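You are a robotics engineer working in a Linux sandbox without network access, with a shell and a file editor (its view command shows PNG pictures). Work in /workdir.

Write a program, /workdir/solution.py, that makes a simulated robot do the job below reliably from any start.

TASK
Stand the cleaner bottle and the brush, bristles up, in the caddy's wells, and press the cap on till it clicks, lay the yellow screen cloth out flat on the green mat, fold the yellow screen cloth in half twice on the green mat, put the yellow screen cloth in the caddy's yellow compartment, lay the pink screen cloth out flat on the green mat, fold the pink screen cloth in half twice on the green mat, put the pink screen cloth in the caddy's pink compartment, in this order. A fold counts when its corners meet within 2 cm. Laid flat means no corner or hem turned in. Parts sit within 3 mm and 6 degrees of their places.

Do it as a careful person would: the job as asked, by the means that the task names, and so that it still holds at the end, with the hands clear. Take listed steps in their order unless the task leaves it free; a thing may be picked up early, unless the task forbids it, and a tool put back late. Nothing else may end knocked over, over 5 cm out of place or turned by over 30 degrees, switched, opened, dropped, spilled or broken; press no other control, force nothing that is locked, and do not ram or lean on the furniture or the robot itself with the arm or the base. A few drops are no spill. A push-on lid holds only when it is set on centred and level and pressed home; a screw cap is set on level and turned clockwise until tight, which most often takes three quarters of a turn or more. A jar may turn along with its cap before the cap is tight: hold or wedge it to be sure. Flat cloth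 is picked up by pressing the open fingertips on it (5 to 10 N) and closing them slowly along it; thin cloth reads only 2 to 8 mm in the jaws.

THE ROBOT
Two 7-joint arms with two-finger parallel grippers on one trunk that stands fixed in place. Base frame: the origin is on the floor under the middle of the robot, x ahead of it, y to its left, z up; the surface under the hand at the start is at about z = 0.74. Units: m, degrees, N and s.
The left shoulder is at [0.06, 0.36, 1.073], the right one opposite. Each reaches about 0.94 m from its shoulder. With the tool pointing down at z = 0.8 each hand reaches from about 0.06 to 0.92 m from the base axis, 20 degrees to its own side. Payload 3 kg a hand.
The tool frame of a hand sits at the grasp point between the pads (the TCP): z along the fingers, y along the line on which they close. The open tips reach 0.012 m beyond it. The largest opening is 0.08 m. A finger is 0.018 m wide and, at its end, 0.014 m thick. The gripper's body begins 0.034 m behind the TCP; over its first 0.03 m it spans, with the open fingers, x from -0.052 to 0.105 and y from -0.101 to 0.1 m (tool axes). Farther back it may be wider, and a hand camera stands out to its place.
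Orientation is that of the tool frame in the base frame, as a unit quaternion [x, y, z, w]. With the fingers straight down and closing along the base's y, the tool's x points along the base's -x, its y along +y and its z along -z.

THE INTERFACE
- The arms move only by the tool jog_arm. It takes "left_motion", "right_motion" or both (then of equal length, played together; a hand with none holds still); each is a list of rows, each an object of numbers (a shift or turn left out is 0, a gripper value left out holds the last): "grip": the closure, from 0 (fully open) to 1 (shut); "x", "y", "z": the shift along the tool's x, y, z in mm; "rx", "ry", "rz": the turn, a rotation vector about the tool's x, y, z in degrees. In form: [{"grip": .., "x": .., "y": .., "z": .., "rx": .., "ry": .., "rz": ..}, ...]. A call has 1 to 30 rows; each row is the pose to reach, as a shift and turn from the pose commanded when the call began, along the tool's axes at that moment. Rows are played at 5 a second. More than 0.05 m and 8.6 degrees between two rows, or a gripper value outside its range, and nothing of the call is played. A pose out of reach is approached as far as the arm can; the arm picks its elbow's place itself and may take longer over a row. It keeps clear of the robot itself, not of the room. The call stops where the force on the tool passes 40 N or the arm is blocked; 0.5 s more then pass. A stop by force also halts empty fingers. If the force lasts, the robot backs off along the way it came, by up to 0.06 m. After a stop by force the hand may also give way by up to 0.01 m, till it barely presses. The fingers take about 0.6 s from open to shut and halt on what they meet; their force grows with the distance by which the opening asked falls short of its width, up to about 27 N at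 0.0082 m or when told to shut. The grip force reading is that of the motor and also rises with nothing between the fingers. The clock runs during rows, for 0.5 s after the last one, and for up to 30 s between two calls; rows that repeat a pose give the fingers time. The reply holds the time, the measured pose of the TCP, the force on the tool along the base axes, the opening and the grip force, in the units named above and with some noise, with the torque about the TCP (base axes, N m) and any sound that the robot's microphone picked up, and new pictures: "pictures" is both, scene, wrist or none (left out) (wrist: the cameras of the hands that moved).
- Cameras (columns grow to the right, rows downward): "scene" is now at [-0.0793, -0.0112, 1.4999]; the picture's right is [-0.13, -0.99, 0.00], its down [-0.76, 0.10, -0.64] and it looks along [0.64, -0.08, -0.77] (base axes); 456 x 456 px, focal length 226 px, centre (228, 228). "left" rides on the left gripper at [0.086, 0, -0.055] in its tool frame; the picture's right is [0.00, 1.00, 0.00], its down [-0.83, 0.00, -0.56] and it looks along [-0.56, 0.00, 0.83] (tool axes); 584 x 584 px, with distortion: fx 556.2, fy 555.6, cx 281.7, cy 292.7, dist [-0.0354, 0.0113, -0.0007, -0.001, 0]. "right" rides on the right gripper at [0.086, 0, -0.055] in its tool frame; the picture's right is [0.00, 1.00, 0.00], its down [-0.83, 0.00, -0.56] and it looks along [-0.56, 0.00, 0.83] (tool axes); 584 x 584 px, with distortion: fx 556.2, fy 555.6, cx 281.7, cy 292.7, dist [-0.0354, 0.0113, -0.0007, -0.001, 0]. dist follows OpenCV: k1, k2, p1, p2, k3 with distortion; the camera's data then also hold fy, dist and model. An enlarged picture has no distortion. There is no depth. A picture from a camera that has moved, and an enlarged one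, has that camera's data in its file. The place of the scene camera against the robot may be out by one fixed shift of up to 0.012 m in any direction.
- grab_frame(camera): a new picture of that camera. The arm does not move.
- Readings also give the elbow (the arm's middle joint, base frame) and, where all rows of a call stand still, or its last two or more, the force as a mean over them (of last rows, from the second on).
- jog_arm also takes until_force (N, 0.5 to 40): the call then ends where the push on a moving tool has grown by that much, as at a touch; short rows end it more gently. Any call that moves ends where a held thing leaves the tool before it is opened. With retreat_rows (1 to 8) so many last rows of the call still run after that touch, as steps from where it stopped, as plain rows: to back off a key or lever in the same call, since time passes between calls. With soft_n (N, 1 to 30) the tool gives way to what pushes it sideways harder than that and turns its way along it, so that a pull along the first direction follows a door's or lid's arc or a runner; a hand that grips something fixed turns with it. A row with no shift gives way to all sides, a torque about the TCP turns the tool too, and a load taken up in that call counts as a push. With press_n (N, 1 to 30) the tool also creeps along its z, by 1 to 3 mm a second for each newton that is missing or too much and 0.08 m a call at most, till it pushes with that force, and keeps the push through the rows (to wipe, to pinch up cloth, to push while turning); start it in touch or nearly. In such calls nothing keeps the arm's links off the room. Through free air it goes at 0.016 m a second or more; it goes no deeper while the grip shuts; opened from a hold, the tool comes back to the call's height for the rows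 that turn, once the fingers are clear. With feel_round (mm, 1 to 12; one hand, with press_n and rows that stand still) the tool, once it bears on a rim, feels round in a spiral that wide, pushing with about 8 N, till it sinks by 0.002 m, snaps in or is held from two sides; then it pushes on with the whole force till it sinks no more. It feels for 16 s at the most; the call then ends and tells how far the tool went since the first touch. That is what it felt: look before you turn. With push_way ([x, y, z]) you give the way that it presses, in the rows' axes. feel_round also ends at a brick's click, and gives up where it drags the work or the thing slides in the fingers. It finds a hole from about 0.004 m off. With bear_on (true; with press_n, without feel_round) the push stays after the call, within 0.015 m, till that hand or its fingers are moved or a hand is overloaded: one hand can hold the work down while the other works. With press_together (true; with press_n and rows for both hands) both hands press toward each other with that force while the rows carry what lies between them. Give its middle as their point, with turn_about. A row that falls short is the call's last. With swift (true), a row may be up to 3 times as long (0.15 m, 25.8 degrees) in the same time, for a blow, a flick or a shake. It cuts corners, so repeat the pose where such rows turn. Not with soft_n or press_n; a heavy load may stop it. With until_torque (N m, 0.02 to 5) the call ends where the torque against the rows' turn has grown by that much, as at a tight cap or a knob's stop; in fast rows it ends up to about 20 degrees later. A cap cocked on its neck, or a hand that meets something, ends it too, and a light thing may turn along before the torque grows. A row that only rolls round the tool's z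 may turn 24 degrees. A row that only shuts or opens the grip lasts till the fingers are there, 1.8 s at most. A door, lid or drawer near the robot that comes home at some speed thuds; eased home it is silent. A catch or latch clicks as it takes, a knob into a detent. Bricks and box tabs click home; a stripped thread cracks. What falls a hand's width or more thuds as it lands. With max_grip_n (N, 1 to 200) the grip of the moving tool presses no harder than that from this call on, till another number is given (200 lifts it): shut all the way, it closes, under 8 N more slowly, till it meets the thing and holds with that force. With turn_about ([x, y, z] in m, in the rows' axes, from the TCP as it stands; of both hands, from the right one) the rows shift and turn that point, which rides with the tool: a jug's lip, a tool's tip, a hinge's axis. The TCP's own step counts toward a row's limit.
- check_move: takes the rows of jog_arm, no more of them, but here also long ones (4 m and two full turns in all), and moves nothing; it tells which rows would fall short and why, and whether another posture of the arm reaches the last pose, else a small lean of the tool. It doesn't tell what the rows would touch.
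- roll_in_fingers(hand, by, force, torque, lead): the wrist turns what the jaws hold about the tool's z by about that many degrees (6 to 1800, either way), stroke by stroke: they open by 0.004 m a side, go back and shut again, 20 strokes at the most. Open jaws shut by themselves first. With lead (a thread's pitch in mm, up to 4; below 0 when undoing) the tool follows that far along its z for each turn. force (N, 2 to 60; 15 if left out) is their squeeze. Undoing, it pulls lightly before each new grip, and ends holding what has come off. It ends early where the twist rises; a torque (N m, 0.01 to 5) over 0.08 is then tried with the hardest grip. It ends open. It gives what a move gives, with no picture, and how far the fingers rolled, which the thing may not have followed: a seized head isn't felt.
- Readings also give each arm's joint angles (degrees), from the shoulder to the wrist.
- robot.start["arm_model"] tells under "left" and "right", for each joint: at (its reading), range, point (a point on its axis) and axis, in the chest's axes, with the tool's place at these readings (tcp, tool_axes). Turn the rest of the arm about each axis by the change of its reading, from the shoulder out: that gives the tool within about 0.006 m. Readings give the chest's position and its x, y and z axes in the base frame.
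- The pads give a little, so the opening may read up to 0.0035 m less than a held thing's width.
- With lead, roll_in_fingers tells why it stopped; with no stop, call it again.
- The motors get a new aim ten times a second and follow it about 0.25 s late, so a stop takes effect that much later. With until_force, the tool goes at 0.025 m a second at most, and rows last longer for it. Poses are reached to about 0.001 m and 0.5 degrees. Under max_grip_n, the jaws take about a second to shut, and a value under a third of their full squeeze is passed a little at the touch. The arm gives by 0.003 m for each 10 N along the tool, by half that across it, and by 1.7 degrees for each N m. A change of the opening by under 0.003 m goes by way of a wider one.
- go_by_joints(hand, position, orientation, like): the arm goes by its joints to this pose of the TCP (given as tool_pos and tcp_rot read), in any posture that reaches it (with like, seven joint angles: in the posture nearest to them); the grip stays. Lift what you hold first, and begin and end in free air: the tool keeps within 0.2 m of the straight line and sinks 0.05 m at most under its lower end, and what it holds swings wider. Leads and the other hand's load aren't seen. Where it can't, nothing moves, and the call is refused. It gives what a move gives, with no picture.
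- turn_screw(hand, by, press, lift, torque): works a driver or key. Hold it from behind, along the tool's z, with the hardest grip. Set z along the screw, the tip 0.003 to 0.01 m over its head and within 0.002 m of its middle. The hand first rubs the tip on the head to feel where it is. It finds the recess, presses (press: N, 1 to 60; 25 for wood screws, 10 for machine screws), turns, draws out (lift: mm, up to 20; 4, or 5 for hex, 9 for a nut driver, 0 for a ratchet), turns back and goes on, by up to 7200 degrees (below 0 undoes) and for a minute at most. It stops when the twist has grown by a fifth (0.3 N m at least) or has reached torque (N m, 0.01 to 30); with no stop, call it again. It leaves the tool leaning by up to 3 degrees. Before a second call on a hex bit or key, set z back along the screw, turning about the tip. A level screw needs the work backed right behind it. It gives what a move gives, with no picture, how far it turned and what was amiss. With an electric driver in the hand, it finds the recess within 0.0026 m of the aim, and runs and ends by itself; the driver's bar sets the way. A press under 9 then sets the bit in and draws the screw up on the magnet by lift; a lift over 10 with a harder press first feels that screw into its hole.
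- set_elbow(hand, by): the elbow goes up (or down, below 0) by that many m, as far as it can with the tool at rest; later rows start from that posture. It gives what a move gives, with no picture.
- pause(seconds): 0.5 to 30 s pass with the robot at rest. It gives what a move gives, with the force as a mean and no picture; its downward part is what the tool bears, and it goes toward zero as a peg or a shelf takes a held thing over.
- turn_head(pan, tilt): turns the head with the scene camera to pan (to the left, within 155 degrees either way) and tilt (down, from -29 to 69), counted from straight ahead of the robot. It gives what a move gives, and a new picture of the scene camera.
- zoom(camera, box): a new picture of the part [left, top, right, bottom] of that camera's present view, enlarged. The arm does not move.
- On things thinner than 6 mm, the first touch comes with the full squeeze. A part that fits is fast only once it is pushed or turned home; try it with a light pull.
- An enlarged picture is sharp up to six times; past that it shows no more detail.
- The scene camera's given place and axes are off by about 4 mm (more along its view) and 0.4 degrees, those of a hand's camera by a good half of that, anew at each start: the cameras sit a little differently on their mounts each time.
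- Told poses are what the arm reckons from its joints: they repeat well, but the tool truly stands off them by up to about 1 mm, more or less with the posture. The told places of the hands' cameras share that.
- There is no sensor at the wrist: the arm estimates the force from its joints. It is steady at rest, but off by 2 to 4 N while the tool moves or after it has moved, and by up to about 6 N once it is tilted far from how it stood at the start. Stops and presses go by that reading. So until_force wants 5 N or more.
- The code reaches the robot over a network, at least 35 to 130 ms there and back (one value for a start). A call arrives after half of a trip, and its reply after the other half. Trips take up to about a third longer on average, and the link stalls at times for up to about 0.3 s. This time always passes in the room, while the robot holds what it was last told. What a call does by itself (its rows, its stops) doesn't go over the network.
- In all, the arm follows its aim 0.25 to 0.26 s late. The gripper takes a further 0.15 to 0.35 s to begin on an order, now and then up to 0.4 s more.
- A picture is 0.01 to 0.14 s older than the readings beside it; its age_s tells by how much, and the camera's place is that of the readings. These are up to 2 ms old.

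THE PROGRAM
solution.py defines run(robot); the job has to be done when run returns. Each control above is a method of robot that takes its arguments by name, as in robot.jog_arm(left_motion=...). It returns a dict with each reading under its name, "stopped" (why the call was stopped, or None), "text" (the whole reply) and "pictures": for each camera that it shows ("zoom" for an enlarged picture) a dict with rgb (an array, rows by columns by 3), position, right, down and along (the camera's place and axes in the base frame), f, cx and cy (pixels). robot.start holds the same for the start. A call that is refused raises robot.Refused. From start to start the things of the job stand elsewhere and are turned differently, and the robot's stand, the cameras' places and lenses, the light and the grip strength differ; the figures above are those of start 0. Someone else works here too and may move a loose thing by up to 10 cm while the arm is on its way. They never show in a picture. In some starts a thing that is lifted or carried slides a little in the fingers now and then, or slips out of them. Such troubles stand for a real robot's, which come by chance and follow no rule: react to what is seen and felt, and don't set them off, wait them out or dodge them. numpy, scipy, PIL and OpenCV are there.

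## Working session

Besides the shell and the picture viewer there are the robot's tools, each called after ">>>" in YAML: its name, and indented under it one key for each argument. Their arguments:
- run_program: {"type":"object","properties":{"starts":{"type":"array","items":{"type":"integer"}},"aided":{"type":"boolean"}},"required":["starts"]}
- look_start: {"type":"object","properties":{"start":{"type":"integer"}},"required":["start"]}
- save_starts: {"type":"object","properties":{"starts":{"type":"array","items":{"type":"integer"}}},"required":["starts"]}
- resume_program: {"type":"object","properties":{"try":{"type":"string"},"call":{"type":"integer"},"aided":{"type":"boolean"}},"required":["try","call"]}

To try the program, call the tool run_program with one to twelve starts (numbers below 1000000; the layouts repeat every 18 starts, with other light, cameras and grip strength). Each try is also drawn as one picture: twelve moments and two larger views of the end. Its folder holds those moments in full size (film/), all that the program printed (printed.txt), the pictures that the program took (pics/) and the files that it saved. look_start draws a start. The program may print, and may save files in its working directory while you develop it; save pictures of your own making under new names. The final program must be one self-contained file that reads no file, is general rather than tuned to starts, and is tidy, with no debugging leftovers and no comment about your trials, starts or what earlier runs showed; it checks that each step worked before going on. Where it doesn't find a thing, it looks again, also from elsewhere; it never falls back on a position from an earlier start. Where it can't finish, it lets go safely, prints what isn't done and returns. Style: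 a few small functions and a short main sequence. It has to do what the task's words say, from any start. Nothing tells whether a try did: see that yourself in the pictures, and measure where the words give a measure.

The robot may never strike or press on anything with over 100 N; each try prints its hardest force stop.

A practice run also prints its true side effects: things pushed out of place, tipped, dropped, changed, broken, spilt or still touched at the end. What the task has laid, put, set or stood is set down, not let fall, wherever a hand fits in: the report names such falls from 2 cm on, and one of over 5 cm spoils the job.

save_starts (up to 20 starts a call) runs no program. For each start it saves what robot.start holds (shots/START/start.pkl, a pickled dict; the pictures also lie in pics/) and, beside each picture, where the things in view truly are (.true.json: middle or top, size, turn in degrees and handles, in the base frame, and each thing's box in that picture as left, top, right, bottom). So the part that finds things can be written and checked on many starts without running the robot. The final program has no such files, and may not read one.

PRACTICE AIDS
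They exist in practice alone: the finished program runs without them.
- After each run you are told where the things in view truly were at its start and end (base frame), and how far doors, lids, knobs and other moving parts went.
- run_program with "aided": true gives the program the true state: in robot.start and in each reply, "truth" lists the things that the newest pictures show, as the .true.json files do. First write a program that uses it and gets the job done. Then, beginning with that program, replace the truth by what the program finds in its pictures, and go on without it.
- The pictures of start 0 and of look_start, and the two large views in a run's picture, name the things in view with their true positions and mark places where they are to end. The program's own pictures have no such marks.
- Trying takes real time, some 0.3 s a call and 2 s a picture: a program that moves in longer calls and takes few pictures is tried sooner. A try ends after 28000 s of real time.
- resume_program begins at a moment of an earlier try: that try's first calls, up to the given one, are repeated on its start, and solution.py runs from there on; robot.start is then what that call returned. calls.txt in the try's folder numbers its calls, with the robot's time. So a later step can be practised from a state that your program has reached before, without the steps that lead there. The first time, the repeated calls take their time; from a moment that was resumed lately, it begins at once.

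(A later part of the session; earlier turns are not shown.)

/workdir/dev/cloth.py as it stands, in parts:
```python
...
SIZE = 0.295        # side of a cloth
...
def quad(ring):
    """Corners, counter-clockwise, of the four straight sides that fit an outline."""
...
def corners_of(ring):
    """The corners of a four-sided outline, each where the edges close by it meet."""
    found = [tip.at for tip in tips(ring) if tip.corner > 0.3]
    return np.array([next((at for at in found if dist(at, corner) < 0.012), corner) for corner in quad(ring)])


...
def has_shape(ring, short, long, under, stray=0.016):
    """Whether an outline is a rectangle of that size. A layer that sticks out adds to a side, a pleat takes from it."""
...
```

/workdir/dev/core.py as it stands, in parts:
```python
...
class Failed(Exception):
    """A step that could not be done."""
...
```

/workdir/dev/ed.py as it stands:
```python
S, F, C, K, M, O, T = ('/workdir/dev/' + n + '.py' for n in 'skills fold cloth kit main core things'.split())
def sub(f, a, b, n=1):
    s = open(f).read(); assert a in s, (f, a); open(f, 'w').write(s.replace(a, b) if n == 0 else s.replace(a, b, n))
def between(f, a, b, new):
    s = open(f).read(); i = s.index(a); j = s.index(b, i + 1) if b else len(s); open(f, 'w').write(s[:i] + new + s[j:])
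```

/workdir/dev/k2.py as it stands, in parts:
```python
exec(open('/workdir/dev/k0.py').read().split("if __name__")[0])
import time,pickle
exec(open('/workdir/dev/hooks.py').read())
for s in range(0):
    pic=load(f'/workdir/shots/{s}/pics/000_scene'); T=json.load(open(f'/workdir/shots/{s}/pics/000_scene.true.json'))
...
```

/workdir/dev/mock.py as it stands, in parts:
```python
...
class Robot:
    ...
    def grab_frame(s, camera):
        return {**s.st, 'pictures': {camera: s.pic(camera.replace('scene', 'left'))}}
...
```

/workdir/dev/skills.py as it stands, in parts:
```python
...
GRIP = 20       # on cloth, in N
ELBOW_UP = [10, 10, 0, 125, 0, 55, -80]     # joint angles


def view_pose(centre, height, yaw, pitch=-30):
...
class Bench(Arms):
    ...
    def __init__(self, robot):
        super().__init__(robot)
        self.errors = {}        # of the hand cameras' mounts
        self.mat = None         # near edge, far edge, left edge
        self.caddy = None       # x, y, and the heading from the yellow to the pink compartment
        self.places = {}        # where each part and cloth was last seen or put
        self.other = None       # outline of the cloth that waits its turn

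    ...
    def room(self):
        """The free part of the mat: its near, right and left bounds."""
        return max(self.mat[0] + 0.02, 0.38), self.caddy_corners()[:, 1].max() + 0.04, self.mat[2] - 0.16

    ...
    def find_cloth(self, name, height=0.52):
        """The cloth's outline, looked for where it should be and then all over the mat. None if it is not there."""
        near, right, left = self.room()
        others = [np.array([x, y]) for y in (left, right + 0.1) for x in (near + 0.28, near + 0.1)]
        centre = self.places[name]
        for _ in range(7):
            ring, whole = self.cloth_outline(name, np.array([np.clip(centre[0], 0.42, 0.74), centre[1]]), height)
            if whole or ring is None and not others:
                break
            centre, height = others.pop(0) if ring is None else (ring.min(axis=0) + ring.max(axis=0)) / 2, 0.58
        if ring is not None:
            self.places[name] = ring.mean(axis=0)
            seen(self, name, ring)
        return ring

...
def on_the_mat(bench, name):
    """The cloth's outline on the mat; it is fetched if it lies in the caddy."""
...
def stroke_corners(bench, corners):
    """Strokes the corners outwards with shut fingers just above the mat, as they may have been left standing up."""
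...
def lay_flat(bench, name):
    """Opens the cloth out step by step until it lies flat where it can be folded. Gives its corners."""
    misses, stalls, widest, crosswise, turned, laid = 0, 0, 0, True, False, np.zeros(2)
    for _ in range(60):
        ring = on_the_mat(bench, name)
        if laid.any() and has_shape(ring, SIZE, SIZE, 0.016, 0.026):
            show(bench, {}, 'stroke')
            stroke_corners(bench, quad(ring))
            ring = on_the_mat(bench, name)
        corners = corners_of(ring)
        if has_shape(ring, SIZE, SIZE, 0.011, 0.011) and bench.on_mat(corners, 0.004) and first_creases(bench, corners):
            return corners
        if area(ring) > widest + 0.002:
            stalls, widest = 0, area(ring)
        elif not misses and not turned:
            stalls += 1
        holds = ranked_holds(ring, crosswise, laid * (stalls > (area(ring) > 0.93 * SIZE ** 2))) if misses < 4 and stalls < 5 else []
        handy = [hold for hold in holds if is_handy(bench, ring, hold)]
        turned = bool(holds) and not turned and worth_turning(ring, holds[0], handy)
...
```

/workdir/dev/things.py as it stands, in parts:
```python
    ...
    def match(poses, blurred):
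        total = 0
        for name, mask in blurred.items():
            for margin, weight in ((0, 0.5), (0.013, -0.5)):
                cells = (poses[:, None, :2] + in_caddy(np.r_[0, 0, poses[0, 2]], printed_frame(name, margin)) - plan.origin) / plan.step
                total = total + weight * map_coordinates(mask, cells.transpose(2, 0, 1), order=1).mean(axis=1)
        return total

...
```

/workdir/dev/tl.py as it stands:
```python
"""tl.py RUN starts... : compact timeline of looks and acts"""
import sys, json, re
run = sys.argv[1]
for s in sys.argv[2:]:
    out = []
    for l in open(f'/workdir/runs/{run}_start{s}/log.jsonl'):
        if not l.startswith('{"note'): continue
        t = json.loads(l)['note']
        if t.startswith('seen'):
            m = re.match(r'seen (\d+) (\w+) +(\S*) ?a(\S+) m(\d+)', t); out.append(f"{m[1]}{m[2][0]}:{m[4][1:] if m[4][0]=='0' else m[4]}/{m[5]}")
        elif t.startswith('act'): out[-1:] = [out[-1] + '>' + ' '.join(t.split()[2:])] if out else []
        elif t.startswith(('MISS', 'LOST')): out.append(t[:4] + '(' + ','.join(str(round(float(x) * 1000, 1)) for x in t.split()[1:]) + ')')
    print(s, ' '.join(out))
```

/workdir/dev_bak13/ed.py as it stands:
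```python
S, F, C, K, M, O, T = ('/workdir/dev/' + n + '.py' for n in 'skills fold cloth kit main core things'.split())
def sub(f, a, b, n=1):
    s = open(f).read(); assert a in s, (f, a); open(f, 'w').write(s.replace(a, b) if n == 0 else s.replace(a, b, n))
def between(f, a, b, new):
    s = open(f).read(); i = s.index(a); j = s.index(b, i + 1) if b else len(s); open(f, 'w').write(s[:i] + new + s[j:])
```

```bash
cd /workdir; cat dev/seq2.py; cat dev/folds.py; cat dev/final.py
```

```text
import sys, glob, cv2, numpy as np
run, size, cols = sys.argv[1], int(sys.argv[2]), int(sys.argv[3])
ims = []
for a in sys.argv[4:]:
    s, i, j = map(int, a.split(':'))
    for k in range(i, j + 1):
        im = cv2.imread(f'/workdir/runs/{run}_start{s}/o{k}.jpg') if glob.glob(f'/workdir/runs/{run}_start{s}/o{k}.jpg') else None
        if im is None: continue
        im = cv2.resize(im, (size, size), interpolation=cv2.INTER_AREA)
        cv2.putText(im, f'{s}.{k}', (2, size - 4), 0, 0.45, (255, 255, 0), 1); ims.append(im)
ims += [np.zeros_like(ims[0])] * (-len(ims) % cols)
cv2.imwrite('/workdir/view/a.png', np.vstack([np.hstack(ims[i:i + cols]) for i in range(0, len(ims), cols)]))
"""folds.py RUN starts... : the truth after each fold"""
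import sys, json, re, numpy as np
run = sys.argv[1]
for s in sys.argv[2:]:
    N = [json.loads(l) for l in open(f'/workdir/runs/{run}_start{s}/log.jsonl') if l.startswith('{"note')]
    act, extra, prev = None, [], ''
    for d in N:
        t = d['note']; w = t.split()
        if t.startswith('act'): act, extra, n0, k = (w + [''])[2], [], d['n'], w[1]
        elif t.startswith(('held', 'MISS', 'packet', 'arch')): extra.append(w[0][0] + ','.join(str(round(float(x) * 1000, 1)) for x in w[1:3] if x[0] == '0'))
        elif t.startswith('now'): extra.append(w[1] + w[2])
        elif t.startswith('draw'): extra.append(t[5:].replace('"', '').replace(' ', ''))
        elif t.startswith('shape'):
            if act in ('fold1', 'fold2', 'take'):
                print(f'{s}.{k}', n0, act, ' '.join(extra), '->', ' '.join(w[3:]).replace(', ', ','))
            act = None
"""Builds the tidy solution.py from the dev files."""
import re, ast
HEAD = '''"""Stands the bottle and the brush in the caddy, caps the bottle, then folds both screen cloths and puts them away.

Everything is found in the pictures of the hands' cameras. Each step is checked afterwards and redone if it went wrong.
Lengths are in m, angles in degrees, places in the base frame.
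"""
'''
src = HEAD + ''.join(open(f'/workdir/dev/{n}.py').read() for n in 'core cam things cloth skills fold kit main'.split())
HOOKS = {'note', 'show', 'seen', 'snap', 'now', 'draw', 'check', 'dump', 'vary'}
lines = src.split('\n'); drop = set()
for node in ast.walk(ast.parse(src)):
    if isinstance(node, ast.Expr) and isinstance(node.value, ast.Call) and getattr(node.value.func, 'id', None) in HOOKS:
        drop.update(range(node.lineno - 1, node.end_lineno))
src = '\n'.join(l for i, l in enumerate(lines) if i not in drop)
src = src.replace('    robot = Logged(robot)\n', '').replace('self.plan = plan = ', 'plan = ')
src = re.sub(r'\n{4,}', '\n\n\n', src)
tree = ast.parse(src)
names = [n.id for n in ast.walk(tree) if isinstance(n, ast.Name) and isinstance(n.ctx, ast.Load)] + [n.attr for n in ast.walk(tree) if isinstance(n, ast.Attribute)]
defined = [n.name for n in ast.walk(tree) if isinstance(n, (ast.FunctionDef, ast.ClassDef))] + [a.asname or a.name for n in ast.walk(tree) if isinstance(n, (ast.Import, ast.ImportFrom)) for a in n.names]
defined += [t.id for n in ast.walk(tree) if isinstance(n, ast.Name) and isinstance(n.ctx, ast.Store) for t in [n]]
print('unused', sorted({d for d in defined if d not in names} - {'run', '__init__', '_'}), 'lines', src.count('\n'), 'longest', max(map(len, src.split('\n'))))
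open('/workdir/solution.py', 'w').write(src)
```

```bash
cd /workdir; ls runs | sed 's/_start.*//' | sort | uniq -c | awk '$1>5' | tail -8; for r in 087; do python3 dev/folds.py $r $(ls -d runs/${r}_start* | sed 's/.*start//') | grep -v take | cut -c1-120; done; python3 dev/folds.py 095 162 164 178 167 177 | grep -v take; python3 dev/seq2.py 095 260 6 172:9:14 172:21:26 179:8:13 163:27:32 170:17:22
```

```text
     12 047
     12 068
     12 070
     12 071
     12 075
     12 085
     12 087
     12 095
127.10 124 fold1 h2.6,2.6 hang298 set298 -> 0.53 [5,15,290,290,298,298] [148,295,150,298] 4
127.11 140 fold2 h5.2,4.3 hang31 set21 -> 0.27 [4,12,15,15,15,21] [154,150,146,154] 7
127.23 270 fold1 h2.6,2.6 hang297 set298 -> 0.54 [2,5,294,296,296,298] [148,296,148,295] 4
127.24 286 fold2 h5.2,4.3 hang18 set9 -> 0.27 [2,4,4,5,8,9] [149,148,149,151] 3
129.10 119 fold1 h2.8,2.4 hang312 set308 -> 0.53 [11,21,286,296,298,308] [151,300,146,310] 13
129.16 174 fold1 h2.4,2.4 hang299 set298 -> 0.52 [2,5,297,297,298,298] [148,296,148,302] 5
129.17 189 fold2 h5.9,4.6 hang21 set10 -> 0.27 [2,3,3,7,9,10] [153,152,149,154] 4
129.26 283 fold1 h2.4,2.4 hang317 set325 -> 0.55 [32,52,262,293,294,324] [214,215,162,391] 68
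129.32 336 fold1 h2.4,2.8 hang303 set304 -> 0.51 [13,13,283,292,294,303] [145,285,150,308] 10
129.36 367 fold1 M2.4,11.5 -> 0.94 [273,280,287,292,394,407] [286,292,277,293] 9
129.41 409 fold1 h2.8,2.4 hang300 set301 -> 0.54 [4,12,293,296,297,301] [150,297,148,302] 5
129.42 424 fold2 h5.6,4.6 hang20 set11 -> 0.27 [3,4,5,6,8,11] [152,150,149,153] 4
130.6 80 fold1 h2.5,2.5 hang298 set301 -> 0.52 [6,32,286,292,293,299] [144,292,149,300] 10
130.7 95 fold2 M2.7 -> 0.52 [6,32,291,296,296,301] [147,284,153,306] 10
130.8 103 fold2 M2.5 -> 0.51 [5,32,292,296,297,301] [148,278,153,307] 12
130.14 142 fold1 h2.5,2.5 hang297 set298 -> 0.53 [5,5,293,294,298,298] [151,295,147,302] 5
130.15 157 fold2 h5.5,4.3 hang16 set13 -> 0.28 [5,5,6,7,11,13] [155,152,148,154] 6
130.25 258 fold1 h2.5,2.5 hang310 set312 -> 0.54 [18,19,279,292,296,310] [149,297,147,311] 15
130.35 352 fold1 h2.7,2.5 hang300 set301 -> 0.52 [3,5,293,296,297,300] [150,297,148,300] 5
130.36 367 fold2 h6.0,4.7 hang16 set11 -> 0.27 [2,4,5,7,11,12] [152,150,148,152] 3
131.16 193 fold1 h2.6,2.6 hang316 set320 -> 0.55 [34,49,261,287,295,319] [162,297,145,319] 25
131.33 367 fold1 h2.6,2.6 hang296 set298 -> 0.54 [1,25,288,289,297,298] [150,301,149,300] 3
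131.34 382 fold2 h5.5,4.6 hang42 set32 -> 0.28 [5,10,13,25,29,30] [155,152,149,154] 6
132.10 123 fold1 h2.7,2.7 hang299 set299 -> 0.52 [1,3,298,298,299,300] [148,294,146,298] 4
132.11 138 fold2 h5.7,4.6 hang15 set10 -> 0.27 [2,4,5,6,7,10] [150,147,146,153] 3
132.30 355 fold1 h2.7,2.7 hang295 set301 -> 0.53 [2,13,290,292,298,300] [147,294,146,295] 5
132.31 370 fold2 h4.9,4.6 hang31 set12 -> 0.27 [5,6,11,12,12,13] [150,148,147,150] 5
134.9 113 fold1 h2.6,2.6 hang314 set318 -> 0.53 [21,29,271,292,292,312] [149,299,147,312] 20
134.18 190 fold1 h2.6,2.6 hang301 set302 -> 0.53 [7,8,291,295,298,302] [148,298,150,304] 4
134.19 205 fold2 h5.3,4.6 hang14 set14 -> 0.27 [4,4,5,10,12,14] [152,151,149,155] 4
134.27 290 fold1 h2.4,2.6 hang296 set297 -> 0.52 [6,11,289,292,293,297] [151,296,147,296] 7
134.28 306 fold2 h5.9,4.8 hang23 set16 -> 0.27 [5,7,11,13,13,15] [151,150,150,154] 3
135.8 95 fold1 h2.6,2.6 hang298 set298 -> 0.53 [2,3,296,297,297,298] [152,298,149,300] 6
135.9 110 fold2 h6.1,5.0 hang19 set11 -> 0.28 [4,4,6,7,10,11] [154,152,149,154] 5
135.23 258 fold1 h2.6,2.8 hang297 set298 -> 0.53 [3,4,292,294,296,298] [147,296,148,300] 5
135.24 273 fold2 h5.2,4.3 hang19 set12 -> 0.27 [1,2,4,10,10,11] [153,151,147,152] 5
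137.12 151 fold1 h2.7,2.7 hang298 set300 -> 0.52 [3,9,296,298,298,301] [149,296,150,298] 4
137.13 166 fold2 h5.9,4.7 hang12 set13 -> 0.27 [2,4,5,8,12,12] [153,151,148,153] 4
137.25 289 fold1 h2.7,2.7 hang296 set298 -> 0.52 [3,7,292,295,295,298] [148,296,148,297] 4
137.26 304 fold2 h5.3,4.4 hang22 set13 -> 0.27 [5,5,8,8,8,11] [151,147,146,154] 3
139.6 82 fold1 h2.6,2.6 hang296 set298 -> 0.53 [2,3,295,296,297,298] [149,292,149,299] 5
139.7 97 fold2 h4.9,4.4 hang13 set14 -> 0.27 [3,3,4,10,12,14] [156,150,147,152] 8
139.15 183 fold1 h2.6,2.7 hang295 set297 -> 0.53 [4,8,294,296,296,298] [147,296,148,295] 4
139.16 198 fold2 h6.0,4.8 hang26 set13 -> 0.27 [4,5,9,9,10,12] [149,149,148,152] 3
143.18 217 fold1 h2.7,2.7 hang292 set294 -> 0.5 [5,37,255,259,288,292] [150,293,149,295] 8
143.19 233 fold2 h5.1,4.4 hang31 set18 -> 0.28 [2,6,7,14,16,18] [155,153,150,153] 6
143.30 346 fold1 h2.7,2.7 hang293 set298 -> 0.53 [2,2,296,297,297,298] [150,297,148,298] 5
143.31 362 fold2 h5.4,4.4 hang17 set14 -> 0.27 [3,5,5,9,13,14] [152,151,148,152] 3
151.7 102 fold1 h2.4,2.4 hang294 set298 -> 0.54 [3,3,293,295,296,297] [148,298,149,301] 5
151.8 118 fold2 h5.9,4.6 hang32 set15 -> 0.27 [5,5,7,10,15,15] [155,150,149,153] 6
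151.19 236 fold1 h2.8,2.4 hang296 set298 -> 0.53 [4,7,296,297,297,298] [148,296,149,300] 4
151.20 252 fold2 h5.3,4.6 hang61 set14 -> 0.27 [4,6,8,8,12,13] [151,149,147,153] 3
162.5 77 fold1 h2.7,2.7 hang301 set299 -> 0.53 [3,5,294,295,297,298] [150,297,150,299] 5
162.6 92 fold2 h5.9,4.6 hang27 set13 -> 0.27 [4,4,5,9,12,13] [150,150,152,151] 3
162.14 180 fold1 h2.7,2.7 hang304 set303 -> 0.52 [3,10,290,293,299,302] [148,294,148,303] 7
162.15 195 fold2 M2.7 -> 0.53 [4,10,291,291,300,301] [148,294,145,302] 6
162.16 205 fold2 h5.4,4.3 hang23 set14 -> 0.26 [3,4,4,10,11,13] [149,149,153,150] 4
164.8 106 fold1 h2.5,2.5 hang298 set298 -> 0.52 [2,2,297,297,298,298] [151,298,148,298] 5
164.9 123 fold2 h6.9,4.6 hang9 set10 -> 0.27 [4,4,4,5,8,9] [152,151,153,151] 3
164.16 196 fold1 h2.7,2.5 hang298 set305 -> 0.53 [9,10,288,295,298,305] [147,292,146,306] 5
164.17 211 fold2 h4.8,5.5 hang30 set17 -> 0.28 [5,8,9,10,17,18] [150,146,152,159] 10
178.7 97 fold1 h2.6,2.6 hang297 set298 -> 0.52 [5,9,290,293,295,298] [149,299,151,297] 5
178.8 112 fold2 h5.1,4.5 hang34 set13 -> 0.27 [3,3,4,9,11,13] [151,150,153,151] 4
178.17 210 fold1 h2.6,2.6 hang300 set300 -> 0.53 [3,5,292,295,297,300] [147,297,149,301] 5
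178.18 227 fold2 h5.4,4.5 hang11 set13 -> 0.27 [1,3,3,10,13,13] [149,148,152,151] 4
167.11 135 fold1 h2.4,2.4 hang298 set301 -> 0.54 [4,5,293,297,298,301] [149,296,147,301] 5
167.12 150 fold2 h5.6,4.0 hang25 set9 -> 0.27 [3,3,3,7,8,9] [151,148,153,151] 4
167.27 305 fold1 h2.4,2.8 hang297 set299 -> 0.54 [3,9,292,294,297,299] [146,296,149,300] 5
167.28 320 fold2 h5.6,4.0 hang13 set15 -> 0.27 [4,7,7,10,10,13] [150,147,151,151] 4
177.6 84 fold1 h2.5,2.5 hang298 set298 -> 0.53 [3,4,296,296,297,298] [148,296,151,300] 4
177.7 100 fold2 h6.5,4.5 hang15 set11 -> 0.27 [3,4,6,8,10,12] [150,148,153,152] 4
177.27 322 fold1 h2.5,2.5 hang300 set301 -> 0.52 [2,5,295,296,299,301] [148,295,149,303] 6
177.28 339 fold2 h5.3,4.3 hang20 set14 -> 0.27 [2,2,4,12,14,14] [150,147,152,152] 6
```

View /workdir/view/a.png

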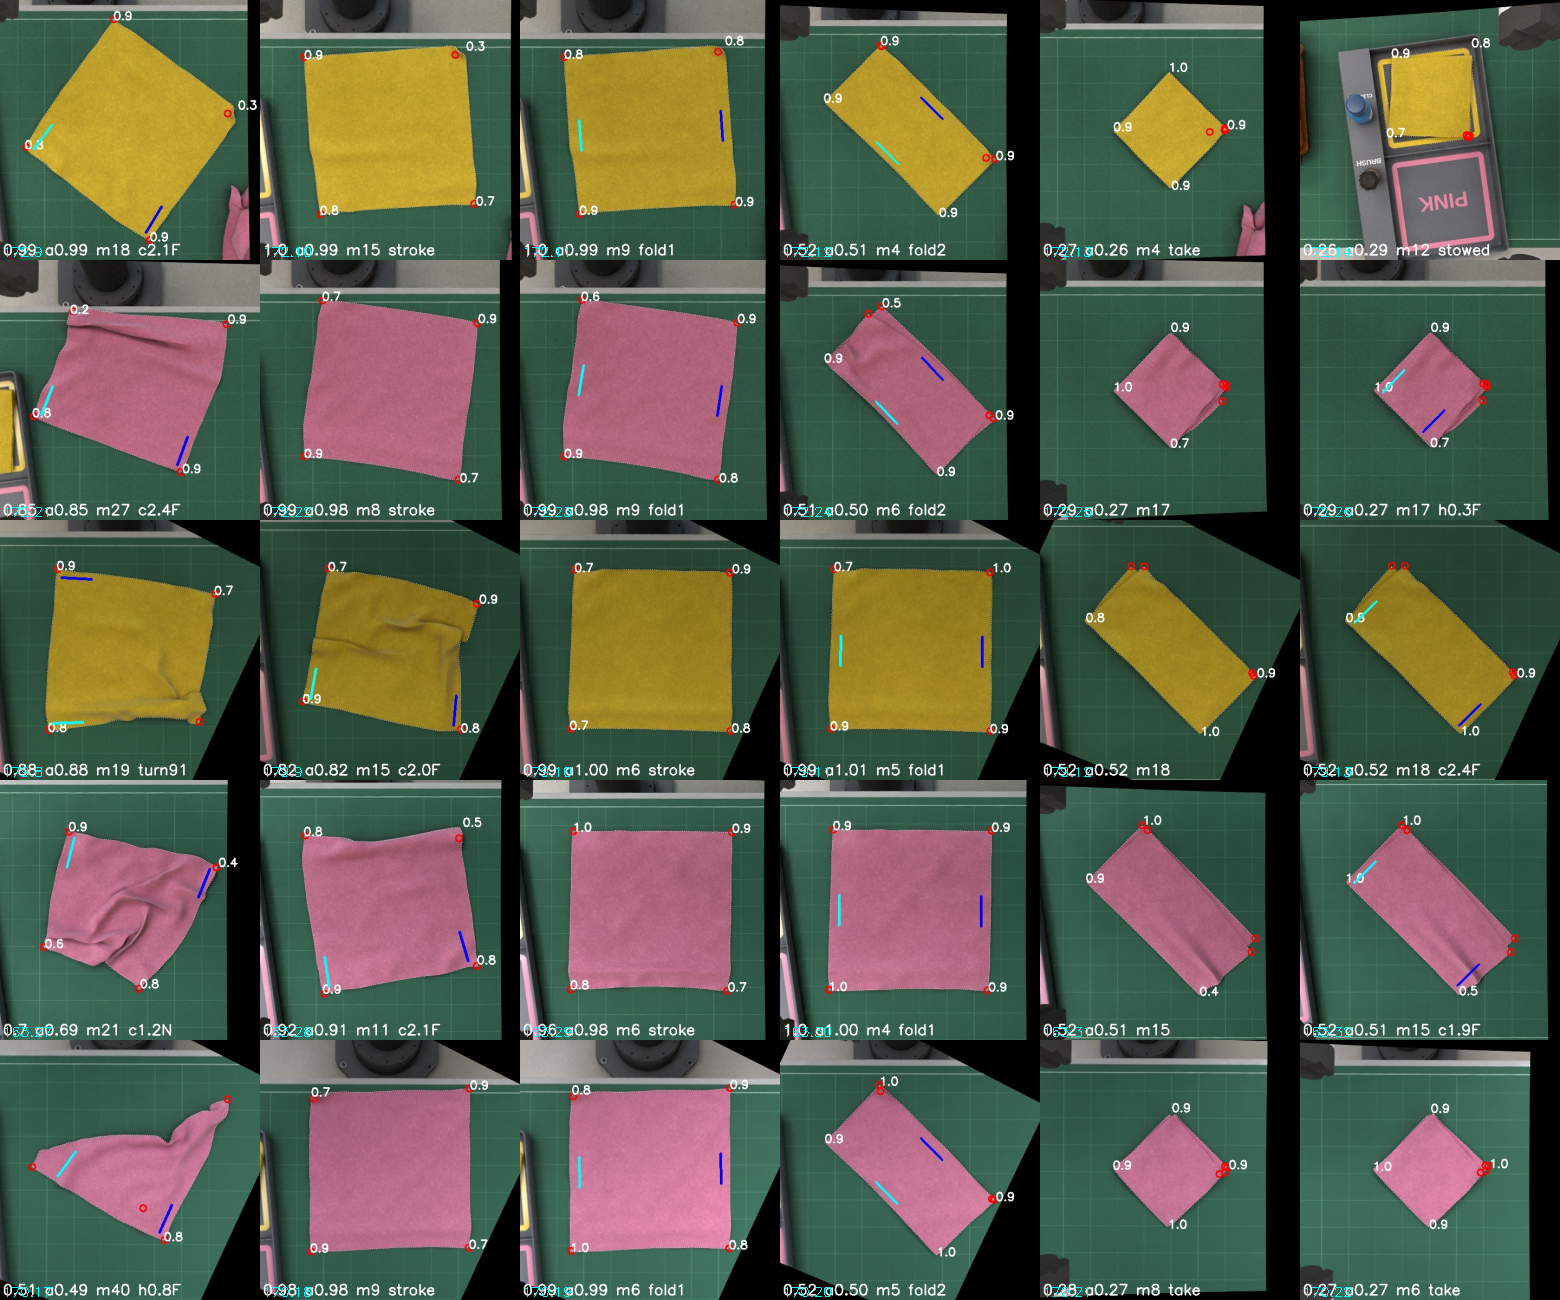

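```bash
cd /workdir; for r in 085 087 095; do S=$(ls -d runs/${r}_start* | sed 's/.*start//'); python3 dev/tl.py $r $S > /tmp/tl_$r.txt; python3 dev/folds.py $r $S > /tmp/f_$r.txt; done
python3 - <<'E'
import re
rows=[]
for r in ('085','087','095'):
    m={}
    for l in open(f'/tmp/tl_{r}.txt'):
        w=l.split()
        for t in w[1:]:
            g=re.match(r'(\d+)[yp]:([\d.]+)/(\d+)>fold1',t)
            if g: m[f'{w[0]}.{g[1]}']=(int(g[3]),g[2])
    for l in open(f'/tmp/f_{r}.txt'):
        w=l.split()
        if w[2]=='fold1' and w[0] in m:
            rows.append((m[w[0]][0], int(re.search(r'\[(\d+),(\d+)',l)[2])))
for k in sorted({a for a,_ in rows}): print(k, sorted(b for a,b in rows if a==k))
E
grep -n "def has_shape" -A16 dev/cloth.py; head -c 600 runs/095_start163/log.jsonl; echo; grep -n "time" dev/logger.py dev/hooks.py | head; for d in runs/095_start*; do stat -c '%y' $(ls -tr $d/o*.jpg | head -1) | cut -c12-19 | tr '\n' ' '; stat -c '%y' $(ls -tr $d/o*.jpg | tail -1) | cut -c12-19; done; head -20 dev/core.py
```

```text
3 [5, 5, 10]
4 [2, 5, 5, 5, 7, 8, 9, 9, 12, 13, 13, 17, 24, 25, 26, 32]
5 [2, 3, 3, 4, 5, 5, 5, 5, 6, 6, 8, 8, 9, 9, 12, 15, 21, 24, 47]
6 [3, 3, 3, 3, 5, 6, 7, 7, 10, 11, 19, 21, 23]
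7 [2, 4, 5, 5, 5, 5, 5, 12, 37]
8 [6, 9, 10, 15, 29, 52, 280]
9 [5, 21, 28, 28]
10 [4, 49]
179:def has_shape(ring, short, long, under, stray=0.016):
180-    """Whether an outline is a rectangle of that size. A layer that sticks out adds to a side, a pleat takes from it."""
181-    if ring is None:
182-        return False
183-    corners = quad(ring)
184-    sides = side_lengths(corners).reshape(2, 2)
185-    excess = sides[:, np.argsort(sides.sum(axis=0))] - (short, long)
186-    return misfit(ring, corners) < stray and -under < excess.min() and excess.max() < 0.013
{"n": 1, "call": "jog_arm", "args": {"pictures": "wrist", "left_motion": [22, {"x": 75.27041187321561, "y": -98.71363794861591, "z": 36.50000000000009, "rx": 0.0, "ry": 0.0, "rz": 40.229182812475585, "grip": 0.0}], "right_motion": [22, {"x": -107.193608220767, "y": 209.21875612771885, "z": 44.400000000000105, "rx": 0.0, "ry": 0.0, "rz": -139.88540847917102, "grip": 0.0}]}, "reply": {"stopped": null, "text": "time: 5.1\nleft_tool_pos: [0.441, 0.1818, 0.9847]\nleft_tcp_rot: [0.341, 0.94, 0.0, 0.001]\nleft_ft_force: [2.6, -1.0, 0.1]\nleft_mean force: [2.97, -0.71, 0.29]\nleft_wrist_torque: [0.17,
dev/logger.py:2:import json as _json, time as _time
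dev/logger.py:13:            if self._t > P['cap']: P['cap'] = 1e9; raise Failed('time cap')
dev/logger.py:14:            r = fn(**kw); self._t = r.get('time', self._t)
dev/hooks.py:24:    bench.robot.note('seen', _S['n'], name, _S['txt'], t and t['own_corners'], side_lengths(Q).round(3).tolist(), round(bench.state['time']))
dev/hooks.py:42:    p = np.r_[robot.start['left_tool_pos'], robot.start['right_tool_pos'], robot.start['time'] * 0.01]
14:23:55 14:51:35
14:21:44 15:16:52
14:21:59 14:52:53
14:21:59 15:12:40
14:23:06 15:15:12
14:22:25 15:20:25
14:23:12 15:15:56
14:23:20 15:15:37
14:22:31 15:13:11
14:23:02 15:15:48
14:23:21 14:54:41
14:21:51 15:16:55
from collections import namedtuple
from contextlib import suppress
from itertools import combinations, permutations, product

import numpy as np
import cv2
from scipy.interpolate import CubicHermiteSpline
from scipy.ndimage import gaussian_filter1d, map_coordinates, maximum_filter1d
from scipy.optimize import minimize
from scipy.spatial.transform import Rotation as Rot

TABLE = 0.74
TOUCH = TABLE + 0.0125      # TCP height at which the fingertips meet the mat
SIDE = {'left': 1, 'right': -1}
KEEP = float('nan')
GIVE = 0.00035      # of a pressing arm, in m per N


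class Failed(Exception):
    """A step that could not be done."""
```

```bash
cd /workdir; cp -r dev dev_bak14; python3 - <<'E'
exec(open('/workdir/dev/ed.py').read())
sub(O, "from collections import namedtuple\n", "import time\nfrom collections import namedtuple\n")
sub(S, "ELBOW_UP = [10, 10, 0, 125, 0, 55, -80]     # joint angles\n", "ELBOW_UP = [10, 10, 0, 125, 0, 55, -80]     # joint angles\nPATIENCE = 6000     # the time allowed for the job, in s\n")
sub(S, "        self.errors = {}        # of", "        self.deadline = time.monotonic() + PATIENCE\n        self.errors = {}        # of")
sub(S, """None if it is not there.\"\"\"
        near, right, left = self.room()
""", """None if it is not there.\"\"\"
        if time.monotonic() > self.deadline:
            raise Failed('the time is up')
        near, right, left = self.room()
""")
sub(S, "misses, stalls, widest, crosswise, turned, laid = 0, 0, 0, True, False, np.zeros(2)", "misses, stalls, strokes, widest, crosswise, turned, laid = 0, 0, 0, 0, True, False, np.zeros(2)")
sub(S, """            stroke_corners(bench, quad(ring))
            ring = on_the_mat(bench, name)
        corners = corners_of(ring)
        if has_shape(ring, SIZE, SIZE, 0.011, 0.011) and""", """            stroke_corners(bench, quad(ring))
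            ring, strokes = on_the_mat(bench, name), strokes + 1
        corners, stray = corners_of(ring), 0.008 if strokes < 3 else 0.011
        if has_shape(ring, SIZE, SIZE, 0.011, stray) and""")
E
python3 dev/final.py; cp solution.py final_test.py; grep -n -E "\b(note|show|seen|snap|now|dump|vary|Logged|truth)\(" solution.py; grep -n "^import\|^from\|time\b" solution.py | head -30
cat > solution.py <<'E'
import time
def run(robot):
    print(time.time(), time.monotonic())
    robot.pause(seconds=20)
    print(time.time(), time.monotonic())
    robot.grab_frame(camera='left')
    print(time.time(), time.monotonic())
E
cat dev/mockall.sh
```

```text
unused [] lines 1501 longest 139
6:import time
7:from collections import namedtuple
8:from contextlib import suppress
9:from itertools import combinations, permutations, product
11:import numpy as np
12:import cv2
13:from scipy.interpolate import CubicHermiteSpline
14:from scipy.ndimage import gaussian_filter1d, map_coordinates, maximum_filter1d
15:from scipy.optimize import minimize
16:from scipy.spatial.transform import Rotation as Rot
582:PATIENCE = 6000     # the time allowed for the job, in s
635:        self.deadline = time.monotonic() + PATIENCE
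749:        if time.monotonic() > self.deadline:
750:            raise Failed('the time is up')
cd /workdir; sed 's#/tmp/mock#/tmp/mock2#g' dev/mock.py > /tmp/mock_b.py
python3 dev/mock.py 0 1 2 3 4 5 6 7 8 > /tmp/m1.txt 2>&1 & python3 /tmp/mock_b.py 9 10 11 12 13 14 15 16 17 > /tmp/m2.txt 2>&1; wait; cat /tmp/m1.txt /tmp/m2.txt | grep -v WARN | cut -c1-330
```

>>> resume_program:
  try: "runs/095_start163"
  call: 1

```text
start 163: the program ran to its end; ended at 26 s after 2 calls; force stops 0; side effects: none; picture: runs/096_start163/film.png
truly, at the start (base frame, m): cleaning caddy middle [0.597, -0.235, 0.758], turned -82.0 degrees; screen cleaner bottle middle [0.547, -0.242, 0.803], turned -82.0 degrees; dusting brush middle [0.638, -0.168, 0.791], turned -82.0 degrees; bottle cap middle [0.444, -0.191, 0.76], turned 98.0 degrees; yellow screen cloth middle [0.438, 0.358, 0.758], its own corners [[0.378, 0.289, 0.741], [0.427, 0.364, 0.741], [0.484, 0.458, 0.741], [0.521, 0.385, 0.753]], 21% lying open; green mat top [0.557, -0.075, 0.74], turned -90.0 degrees; caddy's yellow compartment top [0.497, -0.222, 0.744], turned -82.0 degrees; pink screen cloth middle [0.72, 0.359, 0.76], its own corners [[0.653, 0.307, 0.777], [0.654, 0.413, 0.741], [0.693, 0.491, 0.765], [0.781, 0.287, 0.759]], 30% lying open; caddy's pink compartment top [0.689, -0.194, 0.744], turned -82.0 degrees; orange t-shirt middle [0.521, -0.546, 0.793], its own corners (two of the hem, then the upper outer ends) [[0.641, -0.526, 0.795], [0.637, -0.591, 0.79], [0.55, -0.617, 0.791], [0.555, -0.475, 0.793]], the middle of its top edge [0.646, -0.547, 0.789], 28% lying open
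truly, at the end (base frame, m): cleaning caddy middle [0.597, -0.235, 0.758], turned -82.0 degrees; screen cleaner bottle middle [0.547, -0.242, 0.803], turned -82.0 degrees; dusting brush middle [0.638, -0.168, 0.791], turned -82.0 degrees; bottle cap middle [0.444, -0.191, 0.76], turned 98.0 degrees; yellow screen cloth middle [0.438, 0.358, 0.758], its own corners [[0.378, 0.289, 0.741], [0.427, 0.364, 0.741], [0.484, 0.458, 0.741], [0.521, 0.385, 0.753]], 21% lying open; green mat top [0.557, -0.075, 0.74], turned -90.0 degrees; caddy's yellow compartment top [0.497, -0.222, 0.744], turned -82.0 degrees; pink screen cloth middle [0.72, 0.359, 0.76], its own corners [[0.653, 0.307, 0.777], [0.654, 0.413, 0.741], [0.693, 0.491, 0.765], [0.781, 0.287, 0.759]], 30% lying open; caddy's pink compartment top [0.689, -0.194, 0.744], turned -82.0 degrees
1798126053.6204743 77407.385141177
1798126066.527748 77420.292414601
1798126067.8947287 77421.659395637
```

```bash
cd /workdir; cp final_test.py solution.py; timeout 100 bash dev/mockall.sh 2>&1 | tail -30; cmp final_test.py solution.py
```

```text
0 calls 268 time 589 {('drag_out', 'left'): (0.717, [0.8, 0.25, 1.14])}
1 calls 208 time 460 {('spread', 'right'): (0.714, [0.75, -0.01, 1.04])}
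2 calls 308 time 690 {}
3 calls 330 time 731 {('slide', 'right'): (0.714, [0.7, 0.1, 0.76])}
4 calls 324 time 732 {('spread', 'right'): (0.714, [0.75, -0.05, 1.1])}
5 calls 250 time 555 {('spread', 'right'): (0.75, [0.77, 0.05, 1.03])}
6 calls 267 time 590 {}
7 calls 663 time 1506 {}
8 calls 289 time 647 {}
Stopped: the brush is not to be seen standing. Not done: standing the brush in its well; pressing the cap on; folding the yellow cloth and putting it away; folding the pink cloth and putting it away
9 calls 28 time 55 {}
10 calls 387 time 867 {('spread', 'left'): (0.715, [0.77, 0.1, 1.1]), ('spread', 'right'): (0.731, [0.7, 0.09, 1.1])}
11 calls 454 time 1031 {('spread', 'right'): (0.725, [0.77, -0.05, 1.1])}
12 calls 214 time 471 {}
13 calls 191 time 413 {('spread', 'right'): (0.721, [0.73, 0.02, 1.1])}
14 calls 536 time 1183 {('slide', 'right'): (0.715, [0.71, 0.09, 0.76])}
15 calls 326 time 721 {('spread', 'right'): (0.72, [0.72, 0.03, 1.1])}
16 calls 219 time 478 {('spread', 'right'): (0.716, [0.74, 0.03, 1.04])}
17 calls 151 time 324 {}
```

```bash
cd /workdir; sed -i 's/^PATIENCE = 6000 /PATIENCE = 5900 /' dev/skills.py; python3 dev/final.py; cp solution.py final_test.py; grep -n "^PATIENCE" solution.py; tail -32 solution.py
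```

```text
unused [] lines 1501 longest 139
582:PATIENCE = 5900     # the time allowed for the job, in s
    raise Failed('the cap does not click on')


# ---------------------------------------------------------------- the job

STEPS = (('finding the mat and the caddy', Bench.find_bearings),
         ('standing the bottle in its well', stand_in_well, BOTTLE),
         ('standing the brush in its well', stand_in_well, BRUSH),
         ('pressing the cap on', press_cap_on),
         ('folding the yellow cloth and putting it away', put_away, 'yellow', 'pink'),
         ('folding the pink cloth and putting it away', put_away, 'pink'))


def set_down_load(bench):
    """Sets down the part or the cloth that a hand still holds."""
    if bench.width('right') > 0.016 and bench.state['right_finger_force'] > 10:
        bench.move({'right': [(KEEP, KEEP, TOUCH + 0.02)]}, speed=0.025, until_force=6)
        bench.move({'right': [()]}, opening=0.05)
    elif holding(bench, SIDE):
        let_down(bench)


def run(robot):
    bench = Bench(robot)
    for done, (_, step, *arguments) in enumerate(STEPS):
        try:
            step(bench, *arguments)
        except (Failed, robot.Refused) as trouble:
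            print(f'Stopped: {trouble}. Not done:', '; '.join(name for name, *_ in STEPS[done:]))
            set_down_load(bench)
            break
    bench.move({hand: [(KEEP, KEEP, max(bench.pose(hand)[2], 1.0))] for hand in SIDE}, opening=0.08)
```

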